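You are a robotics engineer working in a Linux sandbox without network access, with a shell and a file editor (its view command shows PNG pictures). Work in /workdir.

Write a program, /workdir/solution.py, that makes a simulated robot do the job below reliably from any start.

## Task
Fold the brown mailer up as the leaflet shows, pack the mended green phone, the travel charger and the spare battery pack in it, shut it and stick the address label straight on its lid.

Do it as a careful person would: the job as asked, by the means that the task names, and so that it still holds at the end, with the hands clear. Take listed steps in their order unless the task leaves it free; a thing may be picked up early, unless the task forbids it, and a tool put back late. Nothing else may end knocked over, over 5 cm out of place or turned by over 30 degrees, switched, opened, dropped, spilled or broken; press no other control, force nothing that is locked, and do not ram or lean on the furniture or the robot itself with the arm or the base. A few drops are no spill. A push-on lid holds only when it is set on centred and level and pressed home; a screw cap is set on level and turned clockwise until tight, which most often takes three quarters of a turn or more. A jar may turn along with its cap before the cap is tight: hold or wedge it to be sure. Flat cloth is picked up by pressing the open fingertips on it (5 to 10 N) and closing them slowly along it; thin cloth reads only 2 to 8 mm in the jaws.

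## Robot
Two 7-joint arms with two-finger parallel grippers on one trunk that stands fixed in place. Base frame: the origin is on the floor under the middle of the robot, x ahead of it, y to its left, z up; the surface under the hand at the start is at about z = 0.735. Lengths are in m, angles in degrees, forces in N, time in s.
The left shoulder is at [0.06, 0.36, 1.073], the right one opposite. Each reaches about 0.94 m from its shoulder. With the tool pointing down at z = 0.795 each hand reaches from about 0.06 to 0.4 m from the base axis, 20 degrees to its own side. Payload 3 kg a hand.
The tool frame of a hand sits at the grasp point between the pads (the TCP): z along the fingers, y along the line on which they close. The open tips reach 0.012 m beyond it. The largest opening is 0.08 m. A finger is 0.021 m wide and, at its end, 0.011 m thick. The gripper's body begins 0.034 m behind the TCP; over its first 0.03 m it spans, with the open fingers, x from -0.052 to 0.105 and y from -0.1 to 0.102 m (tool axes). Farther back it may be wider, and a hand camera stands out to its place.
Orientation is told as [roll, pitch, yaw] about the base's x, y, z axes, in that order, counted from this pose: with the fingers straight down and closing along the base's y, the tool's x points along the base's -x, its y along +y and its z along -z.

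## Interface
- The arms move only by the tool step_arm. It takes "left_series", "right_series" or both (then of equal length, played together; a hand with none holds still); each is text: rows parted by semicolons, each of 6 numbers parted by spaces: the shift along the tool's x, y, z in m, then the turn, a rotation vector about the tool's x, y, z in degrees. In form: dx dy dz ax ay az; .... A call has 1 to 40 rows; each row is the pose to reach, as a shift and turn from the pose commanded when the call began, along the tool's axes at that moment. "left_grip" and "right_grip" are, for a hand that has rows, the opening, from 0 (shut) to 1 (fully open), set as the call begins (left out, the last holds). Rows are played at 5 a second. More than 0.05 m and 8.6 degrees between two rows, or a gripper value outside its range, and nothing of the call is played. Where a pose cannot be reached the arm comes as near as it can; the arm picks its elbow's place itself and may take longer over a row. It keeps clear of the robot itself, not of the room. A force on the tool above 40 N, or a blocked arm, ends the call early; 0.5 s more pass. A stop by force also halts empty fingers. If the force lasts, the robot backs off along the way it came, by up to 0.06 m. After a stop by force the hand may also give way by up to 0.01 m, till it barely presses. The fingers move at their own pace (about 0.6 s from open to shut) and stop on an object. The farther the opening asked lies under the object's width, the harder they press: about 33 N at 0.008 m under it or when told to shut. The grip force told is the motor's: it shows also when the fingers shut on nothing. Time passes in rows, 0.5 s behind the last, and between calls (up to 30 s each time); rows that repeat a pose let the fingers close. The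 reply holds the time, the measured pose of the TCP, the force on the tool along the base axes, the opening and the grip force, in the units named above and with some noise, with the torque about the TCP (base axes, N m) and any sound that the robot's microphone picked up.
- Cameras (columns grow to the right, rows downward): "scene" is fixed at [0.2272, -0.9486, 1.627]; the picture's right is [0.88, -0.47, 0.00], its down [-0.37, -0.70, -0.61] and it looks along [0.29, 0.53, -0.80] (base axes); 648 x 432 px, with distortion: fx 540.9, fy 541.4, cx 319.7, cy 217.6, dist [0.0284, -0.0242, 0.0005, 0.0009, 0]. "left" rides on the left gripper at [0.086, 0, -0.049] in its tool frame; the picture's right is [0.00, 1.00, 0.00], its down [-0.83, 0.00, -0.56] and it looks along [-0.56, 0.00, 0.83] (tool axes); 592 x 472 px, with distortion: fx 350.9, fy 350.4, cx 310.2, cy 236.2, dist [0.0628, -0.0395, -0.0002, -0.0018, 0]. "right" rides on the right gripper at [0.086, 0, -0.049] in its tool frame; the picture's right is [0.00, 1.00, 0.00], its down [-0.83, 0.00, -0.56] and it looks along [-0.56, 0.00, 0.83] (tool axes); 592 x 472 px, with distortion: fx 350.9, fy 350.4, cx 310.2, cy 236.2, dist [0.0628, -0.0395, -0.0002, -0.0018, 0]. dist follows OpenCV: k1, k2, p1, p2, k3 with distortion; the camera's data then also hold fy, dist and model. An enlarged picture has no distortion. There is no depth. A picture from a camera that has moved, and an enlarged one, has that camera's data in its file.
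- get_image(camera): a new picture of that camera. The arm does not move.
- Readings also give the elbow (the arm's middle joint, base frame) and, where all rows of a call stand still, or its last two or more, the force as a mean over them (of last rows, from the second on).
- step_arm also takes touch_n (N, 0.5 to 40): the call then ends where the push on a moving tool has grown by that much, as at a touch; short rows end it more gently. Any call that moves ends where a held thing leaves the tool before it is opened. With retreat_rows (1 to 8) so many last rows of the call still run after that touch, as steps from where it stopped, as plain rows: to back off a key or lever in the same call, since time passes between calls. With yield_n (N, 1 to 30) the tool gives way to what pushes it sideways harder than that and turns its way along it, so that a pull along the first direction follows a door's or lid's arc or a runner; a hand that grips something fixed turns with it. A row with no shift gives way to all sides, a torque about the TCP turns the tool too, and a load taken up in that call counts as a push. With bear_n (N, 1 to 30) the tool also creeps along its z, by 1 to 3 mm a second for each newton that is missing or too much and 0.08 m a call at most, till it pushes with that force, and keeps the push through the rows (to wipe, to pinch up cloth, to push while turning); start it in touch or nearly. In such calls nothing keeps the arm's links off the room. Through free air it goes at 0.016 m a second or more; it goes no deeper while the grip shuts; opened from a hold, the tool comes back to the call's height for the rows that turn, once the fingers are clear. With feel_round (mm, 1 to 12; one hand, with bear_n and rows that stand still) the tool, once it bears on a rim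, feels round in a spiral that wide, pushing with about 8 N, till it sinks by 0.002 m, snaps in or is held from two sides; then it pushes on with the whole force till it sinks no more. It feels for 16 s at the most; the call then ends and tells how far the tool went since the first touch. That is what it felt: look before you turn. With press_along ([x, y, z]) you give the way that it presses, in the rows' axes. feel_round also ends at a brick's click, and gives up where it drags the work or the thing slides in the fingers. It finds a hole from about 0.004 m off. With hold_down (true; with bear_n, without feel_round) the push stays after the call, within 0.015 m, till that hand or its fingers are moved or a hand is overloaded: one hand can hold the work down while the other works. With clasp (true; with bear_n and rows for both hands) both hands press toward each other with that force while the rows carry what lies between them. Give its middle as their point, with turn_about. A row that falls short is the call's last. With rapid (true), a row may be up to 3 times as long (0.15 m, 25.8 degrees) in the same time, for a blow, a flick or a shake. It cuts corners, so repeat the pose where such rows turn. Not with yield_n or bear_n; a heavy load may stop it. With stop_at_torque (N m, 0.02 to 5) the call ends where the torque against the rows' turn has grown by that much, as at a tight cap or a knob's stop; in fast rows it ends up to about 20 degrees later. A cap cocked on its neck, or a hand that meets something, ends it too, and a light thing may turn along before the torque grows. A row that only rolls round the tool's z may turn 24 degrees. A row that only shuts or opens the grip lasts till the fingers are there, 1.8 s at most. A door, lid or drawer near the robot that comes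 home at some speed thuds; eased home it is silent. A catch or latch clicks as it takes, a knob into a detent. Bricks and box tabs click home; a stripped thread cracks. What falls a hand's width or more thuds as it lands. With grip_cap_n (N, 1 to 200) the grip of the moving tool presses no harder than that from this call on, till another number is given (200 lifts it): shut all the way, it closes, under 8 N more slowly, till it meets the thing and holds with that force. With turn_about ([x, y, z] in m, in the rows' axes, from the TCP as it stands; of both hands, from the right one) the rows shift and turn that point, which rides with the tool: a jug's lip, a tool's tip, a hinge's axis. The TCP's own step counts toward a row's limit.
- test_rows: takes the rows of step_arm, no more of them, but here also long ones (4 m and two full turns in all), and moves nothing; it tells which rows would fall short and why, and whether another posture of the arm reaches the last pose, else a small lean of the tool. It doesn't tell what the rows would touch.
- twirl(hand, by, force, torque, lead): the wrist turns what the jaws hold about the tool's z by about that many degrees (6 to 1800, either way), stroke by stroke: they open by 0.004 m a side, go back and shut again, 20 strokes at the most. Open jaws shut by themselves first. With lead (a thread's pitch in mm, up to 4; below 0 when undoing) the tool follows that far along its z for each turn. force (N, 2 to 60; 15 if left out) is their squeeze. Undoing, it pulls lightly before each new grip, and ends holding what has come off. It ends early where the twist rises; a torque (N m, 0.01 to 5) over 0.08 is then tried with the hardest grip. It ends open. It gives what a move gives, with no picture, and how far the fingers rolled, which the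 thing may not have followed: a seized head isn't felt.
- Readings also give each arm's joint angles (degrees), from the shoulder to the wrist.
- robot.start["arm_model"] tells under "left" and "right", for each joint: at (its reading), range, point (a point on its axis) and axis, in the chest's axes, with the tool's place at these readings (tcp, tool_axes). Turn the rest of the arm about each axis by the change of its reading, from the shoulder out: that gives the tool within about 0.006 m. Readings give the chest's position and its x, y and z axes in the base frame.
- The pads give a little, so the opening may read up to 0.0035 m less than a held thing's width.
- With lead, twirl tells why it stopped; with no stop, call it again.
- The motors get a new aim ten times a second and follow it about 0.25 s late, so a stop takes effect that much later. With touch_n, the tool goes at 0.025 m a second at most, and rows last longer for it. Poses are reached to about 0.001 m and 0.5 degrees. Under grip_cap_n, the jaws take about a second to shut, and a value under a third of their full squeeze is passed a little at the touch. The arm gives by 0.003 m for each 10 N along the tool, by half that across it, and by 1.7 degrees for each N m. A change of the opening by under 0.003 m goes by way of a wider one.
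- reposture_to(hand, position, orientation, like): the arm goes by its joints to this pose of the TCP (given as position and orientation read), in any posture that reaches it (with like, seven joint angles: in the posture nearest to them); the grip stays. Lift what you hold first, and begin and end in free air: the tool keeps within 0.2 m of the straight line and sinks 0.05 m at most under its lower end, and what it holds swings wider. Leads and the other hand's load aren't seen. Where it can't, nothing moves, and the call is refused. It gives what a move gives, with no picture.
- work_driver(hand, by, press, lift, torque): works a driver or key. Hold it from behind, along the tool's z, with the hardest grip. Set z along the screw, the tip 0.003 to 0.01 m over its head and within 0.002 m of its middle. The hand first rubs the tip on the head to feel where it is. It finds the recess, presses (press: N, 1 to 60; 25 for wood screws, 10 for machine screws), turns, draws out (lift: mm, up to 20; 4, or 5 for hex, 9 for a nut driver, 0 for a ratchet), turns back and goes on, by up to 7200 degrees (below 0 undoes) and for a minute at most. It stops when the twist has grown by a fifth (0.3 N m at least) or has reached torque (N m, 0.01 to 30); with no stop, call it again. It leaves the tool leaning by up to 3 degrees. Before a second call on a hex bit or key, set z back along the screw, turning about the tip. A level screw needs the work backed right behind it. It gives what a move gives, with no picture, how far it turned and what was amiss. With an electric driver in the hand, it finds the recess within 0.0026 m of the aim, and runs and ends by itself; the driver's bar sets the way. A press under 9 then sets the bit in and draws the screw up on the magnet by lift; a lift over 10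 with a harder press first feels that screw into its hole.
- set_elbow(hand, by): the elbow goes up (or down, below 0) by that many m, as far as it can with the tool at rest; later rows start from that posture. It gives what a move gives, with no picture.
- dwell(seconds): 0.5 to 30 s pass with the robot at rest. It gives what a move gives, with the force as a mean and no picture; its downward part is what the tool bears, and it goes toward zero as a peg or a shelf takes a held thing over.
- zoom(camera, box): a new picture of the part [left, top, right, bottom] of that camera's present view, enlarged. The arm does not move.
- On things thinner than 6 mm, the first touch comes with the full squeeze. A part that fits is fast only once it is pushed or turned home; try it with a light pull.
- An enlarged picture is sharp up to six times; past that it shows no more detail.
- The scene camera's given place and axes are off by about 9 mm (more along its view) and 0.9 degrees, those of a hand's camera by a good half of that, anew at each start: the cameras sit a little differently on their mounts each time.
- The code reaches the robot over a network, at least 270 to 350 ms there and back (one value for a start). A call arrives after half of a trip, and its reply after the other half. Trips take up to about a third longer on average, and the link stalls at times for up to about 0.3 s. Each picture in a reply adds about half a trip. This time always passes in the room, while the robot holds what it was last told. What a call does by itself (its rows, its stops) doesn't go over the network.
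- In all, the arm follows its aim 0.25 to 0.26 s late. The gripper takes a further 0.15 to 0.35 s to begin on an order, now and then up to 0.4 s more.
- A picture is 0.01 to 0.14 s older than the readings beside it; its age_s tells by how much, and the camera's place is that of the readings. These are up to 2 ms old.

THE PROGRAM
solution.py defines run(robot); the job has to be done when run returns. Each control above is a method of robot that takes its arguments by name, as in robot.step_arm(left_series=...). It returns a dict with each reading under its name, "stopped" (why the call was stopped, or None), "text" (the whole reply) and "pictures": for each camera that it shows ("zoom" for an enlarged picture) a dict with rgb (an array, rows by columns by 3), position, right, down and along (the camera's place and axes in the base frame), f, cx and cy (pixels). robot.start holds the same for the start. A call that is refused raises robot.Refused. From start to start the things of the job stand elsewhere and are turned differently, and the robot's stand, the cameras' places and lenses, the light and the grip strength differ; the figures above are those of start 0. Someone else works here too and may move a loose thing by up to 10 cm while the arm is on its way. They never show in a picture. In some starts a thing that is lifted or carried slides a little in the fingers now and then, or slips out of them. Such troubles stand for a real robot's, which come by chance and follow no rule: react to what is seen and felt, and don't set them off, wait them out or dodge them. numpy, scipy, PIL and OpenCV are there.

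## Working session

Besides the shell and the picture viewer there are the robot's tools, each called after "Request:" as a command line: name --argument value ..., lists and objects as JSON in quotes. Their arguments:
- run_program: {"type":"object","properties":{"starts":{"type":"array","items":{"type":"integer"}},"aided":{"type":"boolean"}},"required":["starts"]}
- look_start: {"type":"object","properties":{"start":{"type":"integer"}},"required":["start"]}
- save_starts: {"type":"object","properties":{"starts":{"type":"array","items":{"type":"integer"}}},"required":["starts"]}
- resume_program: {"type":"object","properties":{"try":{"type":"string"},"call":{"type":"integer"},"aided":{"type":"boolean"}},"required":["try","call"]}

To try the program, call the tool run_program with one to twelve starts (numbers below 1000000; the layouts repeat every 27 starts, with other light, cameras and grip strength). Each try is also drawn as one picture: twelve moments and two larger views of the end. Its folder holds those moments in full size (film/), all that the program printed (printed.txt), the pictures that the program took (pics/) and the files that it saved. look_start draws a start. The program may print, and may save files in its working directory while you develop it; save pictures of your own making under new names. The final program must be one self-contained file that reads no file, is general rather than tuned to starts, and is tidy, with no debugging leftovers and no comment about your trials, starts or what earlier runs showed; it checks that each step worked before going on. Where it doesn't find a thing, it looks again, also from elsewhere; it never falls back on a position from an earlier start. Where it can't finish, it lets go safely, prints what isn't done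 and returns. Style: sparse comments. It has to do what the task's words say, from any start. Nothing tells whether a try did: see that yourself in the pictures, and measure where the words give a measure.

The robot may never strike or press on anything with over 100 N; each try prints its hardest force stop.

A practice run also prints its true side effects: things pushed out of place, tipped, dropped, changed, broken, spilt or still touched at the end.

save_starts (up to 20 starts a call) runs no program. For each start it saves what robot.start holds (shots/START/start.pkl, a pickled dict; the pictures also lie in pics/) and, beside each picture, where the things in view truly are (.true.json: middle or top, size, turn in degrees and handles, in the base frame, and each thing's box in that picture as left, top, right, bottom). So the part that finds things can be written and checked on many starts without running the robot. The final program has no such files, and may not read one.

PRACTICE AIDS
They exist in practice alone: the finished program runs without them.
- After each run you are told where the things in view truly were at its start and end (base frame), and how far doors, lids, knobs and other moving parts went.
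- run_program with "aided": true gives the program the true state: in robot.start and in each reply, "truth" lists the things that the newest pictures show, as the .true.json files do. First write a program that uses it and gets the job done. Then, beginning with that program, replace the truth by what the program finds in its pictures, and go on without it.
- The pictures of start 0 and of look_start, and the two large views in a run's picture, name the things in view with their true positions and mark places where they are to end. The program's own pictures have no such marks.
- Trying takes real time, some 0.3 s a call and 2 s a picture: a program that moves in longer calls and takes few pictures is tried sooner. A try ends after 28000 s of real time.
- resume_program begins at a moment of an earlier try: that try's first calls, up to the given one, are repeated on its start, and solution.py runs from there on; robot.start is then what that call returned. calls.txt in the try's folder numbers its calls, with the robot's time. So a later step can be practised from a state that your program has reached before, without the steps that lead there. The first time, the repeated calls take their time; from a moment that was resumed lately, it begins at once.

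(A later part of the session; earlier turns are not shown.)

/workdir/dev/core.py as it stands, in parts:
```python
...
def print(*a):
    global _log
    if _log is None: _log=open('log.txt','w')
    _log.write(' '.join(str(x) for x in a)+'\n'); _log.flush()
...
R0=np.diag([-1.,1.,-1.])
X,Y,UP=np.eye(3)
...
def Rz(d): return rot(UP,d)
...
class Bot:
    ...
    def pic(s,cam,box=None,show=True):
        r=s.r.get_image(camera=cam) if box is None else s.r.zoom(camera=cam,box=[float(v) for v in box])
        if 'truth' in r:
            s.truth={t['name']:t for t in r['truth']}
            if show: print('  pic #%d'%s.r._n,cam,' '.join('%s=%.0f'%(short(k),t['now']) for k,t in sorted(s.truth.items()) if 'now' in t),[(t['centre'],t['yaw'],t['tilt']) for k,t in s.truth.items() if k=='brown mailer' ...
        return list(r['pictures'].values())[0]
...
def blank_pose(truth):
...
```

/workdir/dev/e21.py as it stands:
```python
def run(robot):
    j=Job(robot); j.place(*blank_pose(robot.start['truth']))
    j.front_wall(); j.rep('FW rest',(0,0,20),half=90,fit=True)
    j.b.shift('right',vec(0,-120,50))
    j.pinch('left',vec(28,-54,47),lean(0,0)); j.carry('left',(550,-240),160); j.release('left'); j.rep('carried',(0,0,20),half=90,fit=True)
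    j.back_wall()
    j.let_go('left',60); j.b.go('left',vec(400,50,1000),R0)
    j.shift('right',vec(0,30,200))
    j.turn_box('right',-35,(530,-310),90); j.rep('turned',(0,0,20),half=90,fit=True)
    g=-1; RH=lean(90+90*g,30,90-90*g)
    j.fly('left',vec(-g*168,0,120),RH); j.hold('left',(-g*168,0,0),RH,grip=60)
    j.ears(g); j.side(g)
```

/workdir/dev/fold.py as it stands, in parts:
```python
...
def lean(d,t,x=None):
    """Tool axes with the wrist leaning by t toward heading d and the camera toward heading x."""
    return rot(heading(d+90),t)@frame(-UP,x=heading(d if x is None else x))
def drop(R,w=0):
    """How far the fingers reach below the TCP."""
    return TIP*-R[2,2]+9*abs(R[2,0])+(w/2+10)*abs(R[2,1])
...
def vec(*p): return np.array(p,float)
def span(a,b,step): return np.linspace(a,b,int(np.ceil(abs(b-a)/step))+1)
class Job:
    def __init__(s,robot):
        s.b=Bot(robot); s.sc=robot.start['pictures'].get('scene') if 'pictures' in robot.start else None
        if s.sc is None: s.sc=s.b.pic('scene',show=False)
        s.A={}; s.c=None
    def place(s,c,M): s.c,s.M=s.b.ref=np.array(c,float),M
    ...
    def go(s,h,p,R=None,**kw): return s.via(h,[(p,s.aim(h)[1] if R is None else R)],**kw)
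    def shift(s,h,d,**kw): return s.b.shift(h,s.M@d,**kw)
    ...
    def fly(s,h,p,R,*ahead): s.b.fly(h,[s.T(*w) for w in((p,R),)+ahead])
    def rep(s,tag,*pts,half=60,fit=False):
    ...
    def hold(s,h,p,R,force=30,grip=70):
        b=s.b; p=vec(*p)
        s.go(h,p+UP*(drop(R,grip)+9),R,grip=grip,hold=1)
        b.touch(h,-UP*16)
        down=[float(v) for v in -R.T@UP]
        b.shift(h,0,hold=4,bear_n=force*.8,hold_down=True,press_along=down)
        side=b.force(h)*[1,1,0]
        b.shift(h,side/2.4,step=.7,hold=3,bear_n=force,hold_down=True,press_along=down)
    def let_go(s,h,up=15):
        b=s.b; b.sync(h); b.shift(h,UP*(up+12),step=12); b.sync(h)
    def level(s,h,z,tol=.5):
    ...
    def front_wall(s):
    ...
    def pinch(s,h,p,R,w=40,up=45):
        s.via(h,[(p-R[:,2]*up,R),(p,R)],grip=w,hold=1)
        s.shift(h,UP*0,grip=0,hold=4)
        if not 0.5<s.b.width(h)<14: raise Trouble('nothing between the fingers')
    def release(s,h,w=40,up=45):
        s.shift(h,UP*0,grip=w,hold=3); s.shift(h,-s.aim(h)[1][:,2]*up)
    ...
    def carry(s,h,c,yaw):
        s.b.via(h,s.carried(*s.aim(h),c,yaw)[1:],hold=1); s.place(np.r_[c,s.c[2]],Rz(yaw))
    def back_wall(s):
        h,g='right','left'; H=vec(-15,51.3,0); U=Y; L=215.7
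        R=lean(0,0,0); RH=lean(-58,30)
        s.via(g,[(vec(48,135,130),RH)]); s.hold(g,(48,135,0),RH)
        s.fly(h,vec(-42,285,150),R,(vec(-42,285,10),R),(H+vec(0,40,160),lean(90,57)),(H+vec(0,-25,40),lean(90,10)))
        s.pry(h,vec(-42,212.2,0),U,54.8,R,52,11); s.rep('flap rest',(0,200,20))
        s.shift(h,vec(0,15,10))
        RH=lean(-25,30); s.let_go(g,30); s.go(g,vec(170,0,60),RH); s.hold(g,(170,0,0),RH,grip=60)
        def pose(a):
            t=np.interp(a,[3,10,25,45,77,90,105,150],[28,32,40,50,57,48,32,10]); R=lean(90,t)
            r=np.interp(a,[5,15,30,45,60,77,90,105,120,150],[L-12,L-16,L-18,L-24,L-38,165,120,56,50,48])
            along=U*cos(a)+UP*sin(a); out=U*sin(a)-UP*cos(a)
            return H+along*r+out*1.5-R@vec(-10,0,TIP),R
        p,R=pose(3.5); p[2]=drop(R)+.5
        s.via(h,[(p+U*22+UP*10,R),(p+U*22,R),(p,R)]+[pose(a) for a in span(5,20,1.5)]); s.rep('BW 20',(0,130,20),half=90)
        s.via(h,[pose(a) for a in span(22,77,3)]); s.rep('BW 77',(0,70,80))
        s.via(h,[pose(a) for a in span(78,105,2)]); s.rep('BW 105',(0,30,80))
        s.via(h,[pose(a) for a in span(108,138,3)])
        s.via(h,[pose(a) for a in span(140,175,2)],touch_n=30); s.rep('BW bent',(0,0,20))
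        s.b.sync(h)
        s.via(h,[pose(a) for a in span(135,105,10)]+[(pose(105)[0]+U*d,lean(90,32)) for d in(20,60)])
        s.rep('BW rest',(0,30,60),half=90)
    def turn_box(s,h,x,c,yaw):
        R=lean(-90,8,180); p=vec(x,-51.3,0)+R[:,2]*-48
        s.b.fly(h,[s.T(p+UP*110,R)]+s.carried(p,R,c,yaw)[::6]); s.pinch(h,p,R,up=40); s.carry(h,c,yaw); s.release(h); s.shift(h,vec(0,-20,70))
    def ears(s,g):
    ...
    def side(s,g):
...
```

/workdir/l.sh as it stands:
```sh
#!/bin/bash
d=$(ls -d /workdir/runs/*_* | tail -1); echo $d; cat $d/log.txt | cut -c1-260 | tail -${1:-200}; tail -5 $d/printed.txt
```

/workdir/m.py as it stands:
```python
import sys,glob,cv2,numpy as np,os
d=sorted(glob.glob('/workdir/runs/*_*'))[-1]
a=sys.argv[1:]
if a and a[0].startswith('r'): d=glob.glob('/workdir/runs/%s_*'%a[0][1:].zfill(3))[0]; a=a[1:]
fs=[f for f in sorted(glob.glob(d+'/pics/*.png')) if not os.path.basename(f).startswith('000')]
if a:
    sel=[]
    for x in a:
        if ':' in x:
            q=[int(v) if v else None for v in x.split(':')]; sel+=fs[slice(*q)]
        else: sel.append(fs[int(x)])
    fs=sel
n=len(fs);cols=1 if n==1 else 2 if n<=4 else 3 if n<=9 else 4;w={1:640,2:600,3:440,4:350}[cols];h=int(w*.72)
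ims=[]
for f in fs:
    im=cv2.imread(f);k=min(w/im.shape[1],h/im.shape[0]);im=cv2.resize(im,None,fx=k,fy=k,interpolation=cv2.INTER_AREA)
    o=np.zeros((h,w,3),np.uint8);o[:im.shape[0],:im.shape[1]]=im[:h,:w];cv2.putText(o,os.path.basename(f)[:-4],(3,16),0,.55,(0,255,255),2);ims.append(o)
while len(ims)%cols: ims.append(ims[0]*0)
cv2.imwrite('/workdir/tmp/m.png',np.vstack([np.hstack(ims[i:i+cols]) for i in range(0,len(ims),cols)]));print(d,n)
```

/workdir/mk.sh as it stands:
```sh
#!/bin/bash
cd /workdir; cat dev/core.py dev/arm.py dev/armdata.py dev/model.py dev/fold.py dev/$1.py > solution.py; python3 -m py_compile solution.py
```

```bash
cd /workdir && python3 - <<'E'
s=open('dev/fold.py').read()
s=s.replace("s.fly(h,vec(-42,285,150),R,(vec(-42,285,10),R),(H+vec(0,40,160),lean(90,57)),(H+vec(0,-25,40),lean(90,10)))","s.fly(h,vec(-42,285,150),R,(vec(-42,285,10),R),(vec(-15,285,20),lean(90,30)))")
s=s.replace("if s.sc is None: s.sc=s.b.pic('scene',show=False)","if s.sc is None or 'arm_model' not in robot.start: s.sc=s.b.pic('scene',show=False)")
open('dev/fold.py','w').write(s)
open('dev/e21.py','w').write('''def run(robot):
    j=Job(robot); g=-1
    def s0():
        j.front_wall(); j.rep('FW rest',(0,0,20),half=90,fit=True)
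        j.b.shift('right',vec(0,-120,50))
        j.pinch('left',vec(28,-54,47),lean(0,0)); j.carry('left',(550,-240),160); j.release('left')
    def s1():
        j.back_wall()
        j.let_go('left',60); j.b.go('left',vec(400,50,1000),R0)
        j.shift('right',vec(0,30,200))
    def s2():
        j.turn_box('right',-35,(530,-310),90); j.rep('turned',(0,0,20),half=90,fit=True)
        RH=lean(90+90*g,30,90-90*g)
        j.fly('left',vec(-g*168,0,120),RH); j.hold('left',(-g*168,0,0),RH,grip=60)
    def s3(): j.ears(g)
    def s4(): j.side(g)
    steps=[s0,s1,s2,s3,s4]
    if 'arm_model' in robot.start: j.place(*blank_pose(robot.start['truth'])); k=0
    else: k=FROM; j.place(vec(540,-280,738.5),Rz(0)); j.rep('resumed',(0,0,20),half=130,fit=True)
    for i in range(k,len(steps)):
        print('>> STEP',i,'after call',robot._n); j.rep('',(0,0,20),half=90,fit=True); steps[i]()
''')
open('mk.sh','w').write('''#!/bin/bash
# mk.sh eNN [dry-start] [FROM]
cd /workdir; (echo "FROM=${3:-0}"; cat dev/core.py dev/arm.py dev/armdata.py dev/model.py dev/fold.py dev/$1.py) > solution.py
if [ -n "$2" ]; then python3 dry.py $2 || echo 'def run(robot): pass' > solution.py; fi
''')
E
./mk.sh e21 7 1; cat runs/056_start7/calls.txt | sed -n '34,44p' | cut -c1-100; grep -n "^#3[3-9]\|>>" runs/056_start7/log.txt | cut -c1-80
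```

```text
dry ok gap 53 107 calls 276 s
34 78.3 s step_arm
35 81.0 s step_arm
36 83.0 s step_arm
37 84.3 s step_arm
38 84.7 s zoom
39 87.5 s step_arm
40 89.2 s step_arm
41 91.6 s step_arm
42 93.5 s step_arm
43 96.2 s step_arm
21:>> pried True FW=43 ([0.547, -0.283, 0.738], 132.0, 0)
30:>> FW bent FW=147 RFE=-25 ([0.547, -0.283, 0.739], 132.0, 0)
33:>> FW rest FW=84 LFE=-9 RFE=-9 ([0.547, -0.283, 0.739], 132.0, 0)
34:#33 t=74 r [-130.7  229.5  170. ] err [1.8 2.6 1. ] 0.1 F [ 0.5 -0.5  0.7] w 
35:#34 t=76 l [ 26.6 -54.4  45. ] err [-1.4 -0.4 -2. ] 0.2 F [ 0.4 -0.3  0.2] w 
36:#35 t=78 l [ 26.5 -54.6  44.8] err [-1.5 -0.6 -2.2] 0.2 F [ 0.2 -0.1  0.1] w 
37:#36 t=81 l [ 78.9 -64.1  44.7] err [-1.6  0.8 -2.3] 0.3 F [0.6 1.4 5. ] w 2.5
38:#37 t=83 l [ 26.8 -52.4  43.9] err [-1.2  1.6 -3.1] 0.4 F [0.  0.1 0.6] w 39.
39:#38 t=84 l [ 26.7 -52.4  88.1] err [-1.3  1.6 -3.9] 0.4 F [ 0.4 -0.2 -1. ] w 
40:>> carried FW=84 LFE=-9 RFE=-9 ([0.55, -0.239, 0.738], 160.0, 0)
```

```bash
cd /workdir && sed -i "s/'after call',robot._n)/'after call',robot._n-1)/" dev/e21.py && ./mk.sh e21 7 1
```

```text
dry ok gap 53 107 calls 276 s
```

Request:
resume_program --try "056_start7" --call 37 --aided true

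```text
start 7: the program crashed; ended at 98 s after 9 calls; force stops 1, the hardest at 40 N; side effects: pk label feed is still touched; pk box is still touched; picture: runs/057_start7/film.png
truly, at the start (base frame, m): brown mailer middle [0.547, -0.282, 0.738], turned 132.0 degrees; mended green phone middle [0.558, -0.632, 0.743], turned 1.0 degrees; brown mailer inside top [0.544, -0.285, 0.74], turned 132.0 degrees; travel charger middle [0.399, -0.657, 0.745], turned 134.0 degrees; spare battery pack middle [0.644, -0.739, 0.743], turned 92.0 degrees; address label middle [0.466, 0.021, 0.81], turned -95.0 degrees; brown mailer right front ear middle [0.533, -0.145, 0.738], turned to -0.0 degrees (shut 90.0, open 0.0); label feeder middle [0.509, 0.017, 0.772], turned -95.0 degrees; brown mailer front wall middle [0.608, -0.228, 0.738], turned to 0.0 degrees (shut 90.0, open 0.0); brown mailer left lid wing middle [0.495, -0.468, 0.738], turned to 0.0 degrees (shut 90.0, open 0.0); brown mailer right outer wall middle [0.465, -0.189, 0.738], turned to -0.0 degrees (shut 90.0, open 0.0); brown mailer tuck flap middle [0.368, -0.441, 0.738], turned to -0.0 degrees (shut 90.0, open 0.0); brown mailer right wall top middle [0.442, -0.164, 0.738], turned to -0.0 degrees (shut 90.0, open 0.0); brown mailer lid middle [0.425, -0.39, 0.738], turned to -0.0 degrees (shut 90.0, open 0.0); brown mailer right inner wall middle [0.421, -0.139, 0.738], turned to -0.0 degrees (shut 90.0, open 0.0); brown mailer left back ear middle [0.561, -0.42, 0.738], turned to 0.0 degrees (shut 90.0, open 0.0)
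truly, at the end (base frame, m): brown mailer middle [0.548, -0.238, 0.738], turned 160.0 degrees; mended green phone middle [0.558, -0.632, 0.743], turned 1.0 degrees; brown mailer inside top [0.547, -0.242, 0.74], turned 160.0 degrees; travel charger middle [0.399, -0.657, 0.745], turned 134.0 degrees; spare battery pack middle [0.644, -0.739, 0.743], turned 92.0 degrees; address label middle [0.466, 0.021, 0.81], turned -95.0 degrees; brown mailer back wall middle [0.52, -0.316, 0.739], turned to 0.0 degrees (shut 90.0, open 0.0); brown mailer front wall middle [0.567, -0.186, 0.768], turned to 82.7 degrees (shut 90.0, open 0.0); brown mailer left outer wall middle [0.665, -0.281, 0.739], turned to 0.1 degrees (shut 90.0, open 0.0); brown mailer right front ear middle [0.463, -0.145, 0.767], turned to -8.4 degrees (shut 90.0, open 0.0); brown mailer left back ear middle [0.626, -0.352, 0.739], turned to 0.2 degrees (shut 90.0, open 0.0); brown mailer left front ear middle [0.674, -0.222, 0.767], turned to -8.4 degrees (shut 90.0, open 0.0); label feeder middle [0.509, 0.017, 0.772], turned -95.0 degrees; brown mailer left wall top middle [0.697, -0.292, 0.739], turned to -0.0 degrees (shut 90.0, open 0.0); brown mailer lid middle [0.493, -0.391, 0.739], turned to -0.0 degrees (shut 90.0, open 0.0); brown mailer right outer wall middle [0.432, -0.196, 0.739], turned to 0.4 degrees (shut 90.0, open 0.0)
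truly, parts that move: brown mailer right front ear turns from 90 (shut) to 0 (open) degrees: -0 at the start, -23.5 to -0 on the way, -8.4 at the end; brown mailer front wall turns from 90 (shut) to 0 (open) degrees: 0 at the start, 0 to 146.2 on the way, 82.7 at the end; brown mailer left lid wing turns from 90 (shut) to 0 (open) degrees: 0 at the start, 0 to 0.5 on the way, 0.5 at the end; brown mailer right outer wall turns from 90 (shut) to 0 (open) degrees: -0 at the start, -0 to 0.5 on the way, 0.4 at the end; brown mailer tuck flap turns from 90 (shut) to 0 (open) degrees: -0 at the start, -0 to 0.1 on the way, 0.1 at the end; brown mailer right wall top turns from 90 (shut) to 0 (open) degrees: -0 at the start, -0 to -0 on the way, 0 at the end; brown mailer lid turns from 90 (shut) to 0 (open) degrees: -0 at the start, -0 to 0.1 on the way, -0 at the end; brown mailer right inner wall turns from 90 (shut) to 0 (open) degrees: -0 at the start, -0 to -0 on the way, -0 at the end
Traceback (most recent call last):
  File "solution.py", line 428, in run
    print('>> STEP',i,'after call',robot._n-1); j.rep('',(0,0,20),half=90,fit=True); steps[i]()
                                                                                     ~~~~~~~~^^
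  File "solution.py", line 411, in s0
    j.front_wall(); j.rep('FW rest',(0,0,20),half=90,fit=True)
    ~~~~~~~~~~~~^^
  File "solution.py", line 324, in front_wall
    off=s.pry(h,H,U,L,R,42,11)
  File "solution.py", line 301, in pry
    s.via(h,[(P(L+7,25),R),(P(L+6,5),R),(P(L+6,2.5),R)],grip=0,hold=3)
    ~~~~~^^^^^^^^^^^^^^^^^^^^^^^^^^^^^^^^^^^^^^^^^^^^^^^^^^^^^^^^^^^^^
  File "solution.py", line 268, in via
    def via(s,h,poses,**kw): return s.b.via(h,[s.T(p,R) for p,R in poses],**kw)
                                    ~~~~~~~^^^^^^^^^^^^^^^^^^^^^^^^^^^^^^^^^^^^
  File "solution.py", line 112, in via
    return s.play({h:path+[path[-1]]*hold},{h:grip},**kw)
           ~~~~~~^^^^^^^^^^^^^^^^^^^^^^^^^^^^^^^^^^^^^^^^
  File "solution.py", line 105, in play
    if not soft and 'as much as was asked' not in s.last['text']: raise Trouble(s.last['stopped'])
                                                                  ^^^^^^^^^^^^^^^^^^^^^^^^^^^^^^^^
<run_path>.Trouble: stopped in row 5 (left hand): the force on the tool passed its limit at 40 N (the readings are from after the stop); the commanded pose is now the measured one
```

```bash
cd /workdir && ./l.sh | cut -c1-180 | awk '/^>>/ || /stopped|refus/ || NR>18' && python3 m.py
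```

```text
>> STEP 0 after call 1
>>  FW=83 LFE=-8 RFE=-8 ([0.548, -0.238, 0.739], 160.0, 0)
#10 t=98 l [  53.1 -131.8   40.2] err [-1.9 -3.1 25.7] 1.5 F [-0.2  0.8  2. ] w 0.0 g 61 stopped in row 5 (left hand): the force on the tool passed its limit at 40 N (the readings 
    if not soft and 'as much as was asked' not in s.last['text']: raise Trouble(s.last['stopped'])
<run_path>.Trouble: stopped in row 5 (left hand): the force on the tool passed its limit at 40 N (the readings are from after the stop); the commanded pose is now the measured one
/workdir/runs/057_start7 2
```

```bash
cd /workdir && sed -i "s/if 'arm_model' in robot.start: j.place/if robot.start['time']<1: j.place/" dev/e21.py && sed -i "s/if s.sc is None or 'arm_model' not in robot.start:/if s.sc is None:/" dev/fold.py && ./mk.sh e21 7 1
```

```text
dry ok gap 53 107 calls 276 s
```

Request:
resume_program --try "056_start7" --call 37 --aided true

```text
start 7: the program crashed; ended at 141 s after 29 calls; force stops 1, the hardest at 40 N; side effects: pk box right roll is still touched; pk box right inner is still touched; picture: runs/058_start7/film.png
truly, at the start (base frame, m): brown mailer middle [0.547, -0.282, 0.738], turned 132.0 degrees; mended green phone middle [0.558, -0.632, 0.743], turned 1.0 degrees; brown mailer inside top [0.544, -0.285, 0.74], turned 132.0 degrees; travel charger middle [0.399, -0.657, 0.745], turned 134.0 degrees; spare battery pack middle [0.644, -0.739, 0.743], turned 92.0 degrees; address label middle [0.466, 0.021, 0.81], turned -95.0 degrees; brown mailer right front ear middle [0.533, -0.145, 0.738], turned to -0.0 degrees (shut 90.0, open 0.0); label feeder middle [0.509, 0.017, 0.772], turned -95.0 degrees; brown mailer front wall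 middle [0.608, -0.228, 0.738], turned to 0.0 degrees (shut 90.0, open 0.0); brown mailer left lid wing middle [0.495, -0.468, 0.738], turned to 0.0 degrees (shut 90.0, open 0.0); brown mailer right outer wall middle [0.465, -0.189, 0.738], turned to -0.0 degrees (shut 90.0, open 0.0); brown mailer tuck flap middle [0.368, -0.441, 0.738], turned to -0.0 degrees (shut 90.0, open 0.0); brown mailer right wall top middle [0.442, -0.164, 0.738], turned to -0.0 degrees (shut 90.0, open 0.0); brown mailer lid middle [0.425, -0.39, 0.738], turned to -0.0 degrees (shut 90.0, open 0.0); brown mailer right inner wall middle [0.421, -0.139, 0.738], turned to -0.0 degrees (shut 90.0, open 0.0); brown mailer left back ear middle [0.561, -0.42, 0.738], turned to 0.0 degrees (shut 90.0, open 0.0)
truly, at the end (base frame, m): brown mailer middle [0.548, -0.238, 0.739], turned 160.0 degrees; mended green phone middle [0.558, -0.632, 0.743], turned 1.0 degrees; brown mailer inside top [0.546, -0.241, 0.74], turned 160.0 degrees; travel charger middle [0.399, -0.657, 0.745], turned 134.0 degrees; spare battery pack middle [0.644, -0.739, 0.743], turned 92.0 degrees; address label middle [0.466, 0.021, 0.81], turned -95.0 degrees; brown mailer right wall top middle [0.399, -0.184, 0.738], turned to -0.0 degrees (shut 90.0, open 0.0); brown mailer right inner wall middle [0.368, -0.173, 0.738], turned to 0.1 degrees (shut 90.0, open 0.0); brown mailer right outer wall middle [0.431, -0.196, 0.739], turned to -0.0 degrees (shut 90.0, open 0.0); brown mailer tuck flap middle [0.468, -0.46, 0.75], turned to 25.4 degrees (shut 90.0, open 0.0); brown mailer right front ear middle [0.462, -0.145, 0.767], turned to -8.4 degrees (shut 90.0, open 0.0); brown mailer right back ear middle [0.415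, -0.276, 0.739], turned to 0.3 degrees (shut 90.0, open 0.0); brown mailer lid middle [0.493, -0.391, 0.739], turned to 0.0 degrees (shut 90.0, open 0.0); brown mailer left lid wing middle [0.591, -0.426, 0.739], turned to 0.5 degrees (shut 90.0, open 0.0); brown mailer right lid wing middle [0.395, -0.356, 0.739], turned to 0.2 degrees (shut 90.0, open 0.0); brown mailer front wall middle [0.567, -0.186, 0.768], turned to 82.7 degrees (shut 90.0, open 0.0)
truly, parts that move: brown mailer right front ear turns from 90 (shut) to 0 (open) degrees: -0 at the start, -8.4 to -0 on the way, -8.4 at the end; brown mailer front wall turns from 90 (shut) to 0 (open) degrees: 0 at the start, 0 to 82.8 on the way, 82.7 at the end; brown mailer left lid wing turns from 90 (shut) to 0 (open) degrees: 0 at the start, 0 to 0.5 on the way, 0.5 at the end; brown mailer right outer wall turns from 90 (shut) to 0 (open) degrees: -0 at the start, -0.1 to 0.4 on the way, -0 at the end; brown mailer tuck flap turns from 90 (shut) to 0 (open) degrees: -0 at the start, -0 to 54.3 on the way, 25.4 at the end; brown mailer right wall top turns from 90 (shut) to 0 (open) degrees: -0 at the start, -0 to -0 on the way, -0 at the end; brown mailer lid turns from 90 (shut) to 0 (open) degrees: -0 at the start, -0 to 0.1 on the way, 0 at the end; brown mailer right inner wall turns from 90 (shut) to 0 (open) degrees: -0 at the start, -0 to 0.2 on the way, 0.1 at the end
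Traceback (most recent call last):
  File "solution.py", line 428, in run
    print('>> STEP',i,'after call',robot._n-1); j.rep('',(0,0,20),half=90,fit=True); steps[i]()
                                                                                     ~~~~~~~~^^
  File "solution.py", line 415, in s1
    j.back_wall()
    ~~~~~~~~~~~^^
  File "solution.py", line 361, in back_wall
    s.via(h,[(p+U*22+UP*10,R),(p+U*22,R),(p,R)]+[pose(a) for a in span(5,20,1.5)]); s.rep('BW 20',(0,130,20),half=90)
    ~~~~~^^^^^^^^^^^^^^^^^^^^^^^^^^^^^^^^^^^^^^^^^^^^^^^^^^^^^^^^^^^^^^^^^^^^^^^^^
  File "solution.py", line 268, in via
    def via(s,h,poses,**kw): return s.b.via(h,[s.T(p,R) for p,R in poses],**kw)
                                    ~~~~~~~^^^^^^^^^^^^^^^^^^^^^^^^^^^^^^^^^^^^
  File "solution.py", line 112, in via
    return s.play({h:path+[path[-1]]*hold},{h:grip},**kw)
           ~~~~~~^^^^^^^^^^^^^^^^^^^^^^^^^^^^^^^^^^^^^^^^
  File "solution.py", line 105, in play
    if not soft and 'as much as was asked' not in s.last['text']: raise Trouble(s.last['stopped'])
                                                                  ^^^^^^^^^^^^^^^^^^^^^^^^^^^^^^^^
<run_path>.Trouble: stopped in row 15 (right hand): the force on the tool passed its limit at 40 N (the readings are from after the stop); the commanded pose is now the measured one
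```

```bash
cd /workdir && ./l.sh | cut -c1-180 | awk '/^>>/ || /stopped|refus/ || NR>18' && python3 m.py
```

```text
>> resumed FW=83 LFE=-8 RFE=-8 ([0.548, -0.238, 0.739], 160.0, 0)
>> STEP 1 after call 2
>>  FW=83 LFE=-8 RFE=-8 ([0.548, -0.238, 0.739], 160.0, 0)
#18 t=115 r [-42.  275.9  16.5] err [-0.   3.   0.2] 0.7 F [-3.2  8.5 -1.3] w 0.1 g 56 
#19 t=121 r [-41.9 253.7  55.7] err [0.1 1.6 1.7] 0.3 F [-2.4  7.1  4.5] w 0.1 g 54 
>> pried True FW=83 TF=54 ([0.548, -0.238, 0.739], 160.0, 0)
#21 t=123 r [-42.1 291.4  17.2] err [-0.1 -0.3 -0.8] 0.1 F [ 1.  -0.2  0.2] w 0.1 g 65 
>> flap rest FW=83 TF=25 ([0.548, -0.238, 0.739], 160.0, 0)
#23 t=125 r [-43.2 306.2  25.5] err [-1.2 -0.5 -2.5] 0.1 F [-0.2  0.9  0.4] w 0.1 g 77 
#24 t=127 l [ 51.1 132.   36.9] err [  3.3  -2.4 -21.8] 1.0 F [-0.9  0.3 -0.4] w 69.7 g 79 
#25 t=129 l [167.6  -0.2  61.7] err [-2.4 -0.2  1.7] 0.3 F [ 0.5 -0.6  0. ] w 69.7 g 232 
#26 t=130 l [169.2  -0.1  23.5] err [-0.8 -0.1 -0.4] 0.2 F [ 0.4 -0.6  0.3] w 59.7 g 247 
#27 t=133 l [170.6   0.7  17.3] err [0.6 0.7 9.4] 0.2 F [-0.5  0.5  0.1] w 59.7 g 250 touch
#28 t=135 l [170.4   0.6  16.6] err [ 0.4  0.6 -0.7] 0.3 F [ 5.4 -4.8 19.6] w 59.7 g 250 
#29 t=137 l [170.4   0.5  16.6] err [-1.8  2.5  0. ] 0.7 F [ 2.6 -1.7 30. ] w 59.7 g 251 
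#30 t=141 r [-15.4 287.4  14.9] err [ -0.4  33.3 -55.2] 8.8 F [-0.6 -0.4 -0.1] w 0.1 g 256 stopped in row 15 (right hand): the force on the tool passed its limit at 40 N (the readi
           ~~~~~~^^^^^^^^^^^^^^^^^^^^^^^^^^^^^^^^^^^^^^^^
  File "solution.py", line 105, in play
    if not soft and 'as much as was asked' not in s.last['text']: raise Trouble(s.last['stopped'])
                                                                  ^^^^^^^^^^^^^^^^^^^^^^^^^^^^^^^^
<run_path>.Trouble: stopped in row 15 (right hand): the force on the tool passed its limit at 40 N (the readings are from after the stop); the commanded pose is now the measured on
/workdir/runs/058_start7 5
```

```bash
cd /workdir && python3 - <<'E'
s=open('dev/fold.py').read()
s=s.replace("p,R=pose(3.5); p[2]=drop(R)+.5","p,R=pose(4); p[2]=drop(R)+4.5")
s=s.replace("[(p+U*22+UP*10,R),(p+U*22,R),(p,R)]+[pose(a) for a in span(5,20,1.5)])","[(p+U*24+UP*10,R),(p+U*22+UP*2,R),(p+U*18,R),(p+U*9,R),(p,R)]+[pose(a) for a in span(5.5,20,1.5)])")
s=s.replace("b.shift(h,UP*(up+12),step=12)","b.shift(h,UP*(up+22),step=14)")
open('dev/fold.py','w').write(s)
E
./mk.sh e21 7 1
```

```text
dry ok gap 53 107 calls 276 s
```

Request:
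resume_program --try "056_start7" --call 37 --aided true

```text
start 7: the program crashed; ended at 180 s after 46 calls; force stops 0; side effects: pk box back is still touched; pk box lid is still touched; picture: runs/059_start7/film.png
truly, at the start (base frame, m): brown mailer middle [0.547, -0.282, 0.738], turned 132.0 degrees; mended green phone middle [0.558, -0.632, 0.743], turned 1.0 degrees; brown mailer inside top [0.544, -0.285, 0.74], turned 132.0 degrees; travel charger middle [0.399, -0.657, 0.745], turned 134.0 degrees; spare battery pack middle [0.644, -0.739, 0.743], turned 92.0 degrees; address label middle [0.466, 0.021, 0.81], turned -95.0 degrees; brown mailer right front ear middle [0.533, -0.145, 0.738], turned to -0.0 degrees (shut 90.0, open 0.0); label feeder middle [0.509, 0.017, 0.772], turned -95.0 degrees; brown mailer front wall middle [0.608, -0.228, 0.738], turned to 0.0 degrees (shut 90.0, open 0.0); brown mailer left lid wing middle [0.495, -0.468, 0.738], turned to 0.0 degrees (shut 90.0, open 0.0); brown mailer right outer wall middle [0.465, -0.189, 0.738], turned to -0.0 degrees (shut 90.0, open 0.0); brown mailer tuck flap middle [0.368, -0.441, 0.738], turned to -0.0 degrees (shut 90.0, open 0.0); brown mailer right wall top middle [0.442, -0.164, 0.738], turned to -0.0 degrees (shut 90.0, open 0.0); brown mailer lid middle [0.425, -0.39, 0.738], turned to -0.0 degrees (shut 90.0, open 0.0); brown mailer right inner wall middle [0.421, -0.139, 0.738], turned to -0.0 degrees (shut 90.0, open 0.0); brown mailer left back ear middle [0.561, -0.42, 0.738], turned to 0.0 degrees (shut 90.0, open 0.0)
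truly, at the end (base frame, m): brown mailer middle [0.526, -0.252, 0.788], turned 151.0 degrees; mended green phone middle [0.558, -0.632, 0.743], turned 1.0 degrees; brown mailer inside top [0.526, -0.252, 0.792], turned 151.0 degrees; travel charger middle [0.399, -0.657, 0.745], turned 134.0 degrees; spare battery pack middle [0.644, -0.739, 0.743], turned 92.0 degrees; address label middle [0.466, 0.021, 0.81], turned -95.0 degrees; brown mailer lid middle [0.563, -0.185, 0.775], turned to 0.4 degrees (shut 90.0, open 0.0); brown mailer left lid wing middle [0.654, -0.235, 0.775], turned to 0.4 degrees (shut 90.0, open 0.0); brown mailer front wall middle [0.548, -0.212, 0.744], turned to 81.9 degrees (shut 90.0, open 0.0); brown mailer tuck flap middle [0.595, -0.125, 0.743], turned to -25.6 degrees (shut 90.0, open 0.0); brown mailer back wall middle [0.531, -0.243, 0.82], turned to 141.6 degrees (shut 90.0, open 0.0); brown mailer left front ear middle [0.646, -0.267, 0.743], turned to -1.0 degrees (shut 90.0, open 0.0); brown mailer left back ear middle [0.63, -0.295, 0.825], turned to -14.0 degrees (shut 90.0, open 0.0); brown mailer left outer wall middle [0.635, -0.31, 0.788], turned to 1.5 degrees (shut 90.0, open 0.0); brown mailer right lid wing middle [0.471, -0.135, 0.775], turned to 0.3 degrees (shut 90.0, open 0.0); brown mailer left wall top middle [0.666, -0.326, 0.788], turned to -0.1 degrees (shut 90.0, open 0.0)
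truly, parts that move: brown mailer right front ear turns from 90 (shut) to 0 (open) degrees: -0 at the start, -8.4 to -0 on the way, -8.3 at the end; brown mailer front wall turns from 90 (shut) to 0 (open) degrees: 0 at the start, 0 to 82.8 on the way, 81.9 at the end; brown mailer left lid wing turns from 90 (shut) to 0 (open) degrees: 0 at the start, 0 to 0.5 on the way, 0.4 at the end; brown mailer right outer wall turns from 90 (shut) to 0 (open) degrees: -0 at the start, -0.1 to 0.4 on the way, 0 at the end; brown mailer tuck flap turns from 90 (shut) to 0 (open) degrees: -0 at the start, -25.6 to 54.5 on the way, -25.6 at the end; brown mailer right wall top turns from 90 (shut) to 0 (open) degrees: -0 at the start, -0.4 to -0 on the way, -0.4 at the end; brown mailer lid turns from 90 (shut) to 0 (open) degrees: -0 at the start, -0 to 13.4 on the way, 0.4 at the end; brown mailer right inner wall turns from 90 (shut) to 0 (open) degrees: -0 at the start, -0 to 0.5 on the way, 0.3 at the end
Traceback (most recent call last):
  File "solution.py", line 428, in run
    print('>> STEP',i,'after call',robot._n-1); j.rep('',(0,0,20),half=90,fit=True); steps[i]()
                                                                                     ~~~~~~~~^^
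  File "solution.py", line 419, in s2
    j.turn_box('right',-35,(530,-310),90); j.rep('turned',(0,0,20),half=90,fit=True)
    ~~~~~~~~~~^^^^^^^^^^^^^^^^^^^^^^^^^^^
  File "solution.py", line 371, in turn_box
    s.b.fly(h,[s.T(p+UP*110,R)]+s.carried(p,R,c,yaw)[::6]); s.pinch(h,p,R,up=40); s.carry(h,c,yaw); s.release(h); s.shift(h,vec(0,-20,70))
                                                            ~~~~~~~^^^^^^^^^^^^^
  File "solution.py", line 338, in pinch
    if not 0.5<s.b.width(h)<14: raise Trouble('nothing between the fingers')
                                ^^^^^^^^^^^^^^^^^^^^^^^^^^^^^^^^^^^^^^^^^^^^
<run_path>.Trouble: nothing between the fingers
```

```bash
cd /workdir && ./l.sh | cut -c1-180 | awk '/^>>/ || /stopped|refus/ || NR>32' && python3 m.py
```

```text
>> resumed FW=83 LFE=-8 RFE=-8 ([0.548, -0.238, 0.739], 160.0, 0)
>> STEP 1 after call 2
>>  FW=83 LFE=-8 RFE=-8 ([0.548, -0.238, 0.739], 160.0, 0)
>> pried True FW=83 TF=54 ([0.548, -0.238, 0.739], 160.0, 0)
>> flap rest FW=83 TF=26 ([0.548, -0.238, 0.739], 160.0, 0)
>> BW 20 FW=83 L=7 RFE=-8 TF=32 ([0.548, -0.237, 0.74], 160.0, 0)
#32 t=149 r [-17.8 104.2 157.5] err [-2.8 -1.2 -1.1] 0.3 F [0.2 2.6 3.1] w 0.2 g 160 
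>> BW 77 BW=69 L=11 RFE=-8 TF=28 ([0.548, -0.237, 0.739], 160.0, 0)
#34 t=153 r [-16.6  53.   58.4] err [-1.6 -0.1 -1. ] 0.3 F [-0.2  2.2  0.7] w 0.2 g 84 
>> BW 105 BW=105 RFE=-8 ([0.548, -0.237, 0.739], 160.0, 0)
#36 t=157 r [-16.4  29.3  42.8] err [-1.4  0.4  0.2] 0.2 F [2.6 3.5 3.6] w 0.2 g 63 
#37 t=160 r [-17.2  23.3  38.9] err [-2.2  7.8 23.1] 0.4 F [0.3 4.2 7. ] w 0.2 g 59 touch
>> BW bent BW=145 FW=83 L=1 LBE=-20 RBE=-20 RFE=-8 RLW=2 ([0.548, -0.237, 0.738], 160.0, 0)
#39 t=164 r [-15.4 109.8  54.7] err [-0.4 -3.3 -4.7] 0.2 F [ 0.2  0.3 -0.3] w 0.2 g 124 
>> BW rest BW=80 LBE=-6 RBE=-6 RFE=-8 RLW=1 ([0.548, -0.237, 0.739], 160.0, 0)
#41 t=166 l [172.1  -0.2  82.9] err [  1.3  -1.5 -15.7] 0.9 F [ 0.1  0.  -0.5] w 59.7 g 131 
#42 t=169 l [ 239.8 -221.   261.1] err [ 1.7 -1.1 -0.4] 0.3 F [0.7 0.4 0.4] w 59.7 g 311 
#43 t=171 r [-16.5 140.5 257.5] err [-1.5 -2.6 -1.9] 0.2 F [ 0.4 -1.3  0.2] w 0.2 g 304 
>> STEP 2 after call 42
>>  BW=80 LBE=-6 RBE=-6 RLW=1 TF=26 ([0.548, -0.237, 0.738], 160.0, 0)
#45 t=176 r [-35.6 -57.6 157.5] err [-0.6  0.3 -0. ] 0.3 F [-0.7 -0.5  1.2] w 0.2 g 113 
   q 19 [ -43.1   43.8   68.   116.   -53.    64.2 -107.5] [ -42.3   42.5   66.7  116.   -51.4   63.4 -108.3]
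#46 t=177 r [-34.8 -57.8  51.3] err [0.2 0.2 3.8] 0.4 F [-0.7  0.3  8.1] w 40.2 g 127 
#47 t=180 r [-35.4 -57.   50.1] err [-0.4  1.   2.6] 0.2 F [-2.2  0.6  7. ] w 0.1 g 128 
                                                            ~~~~~~~^^^^^^^^^^^^^
  File "solution.py", line 338, in pinch
    if not 0.5<s.b.width(h)<14: raise Trouble('nothing between the fingers')
                                ^^^^^^^^^^^^^^^^^^^^^^^^^^^^^^^^^^^^^^^^^^^^
<run_path>.Trouble: nothing between the fingers
/workdir/runs/059_start7 11
```

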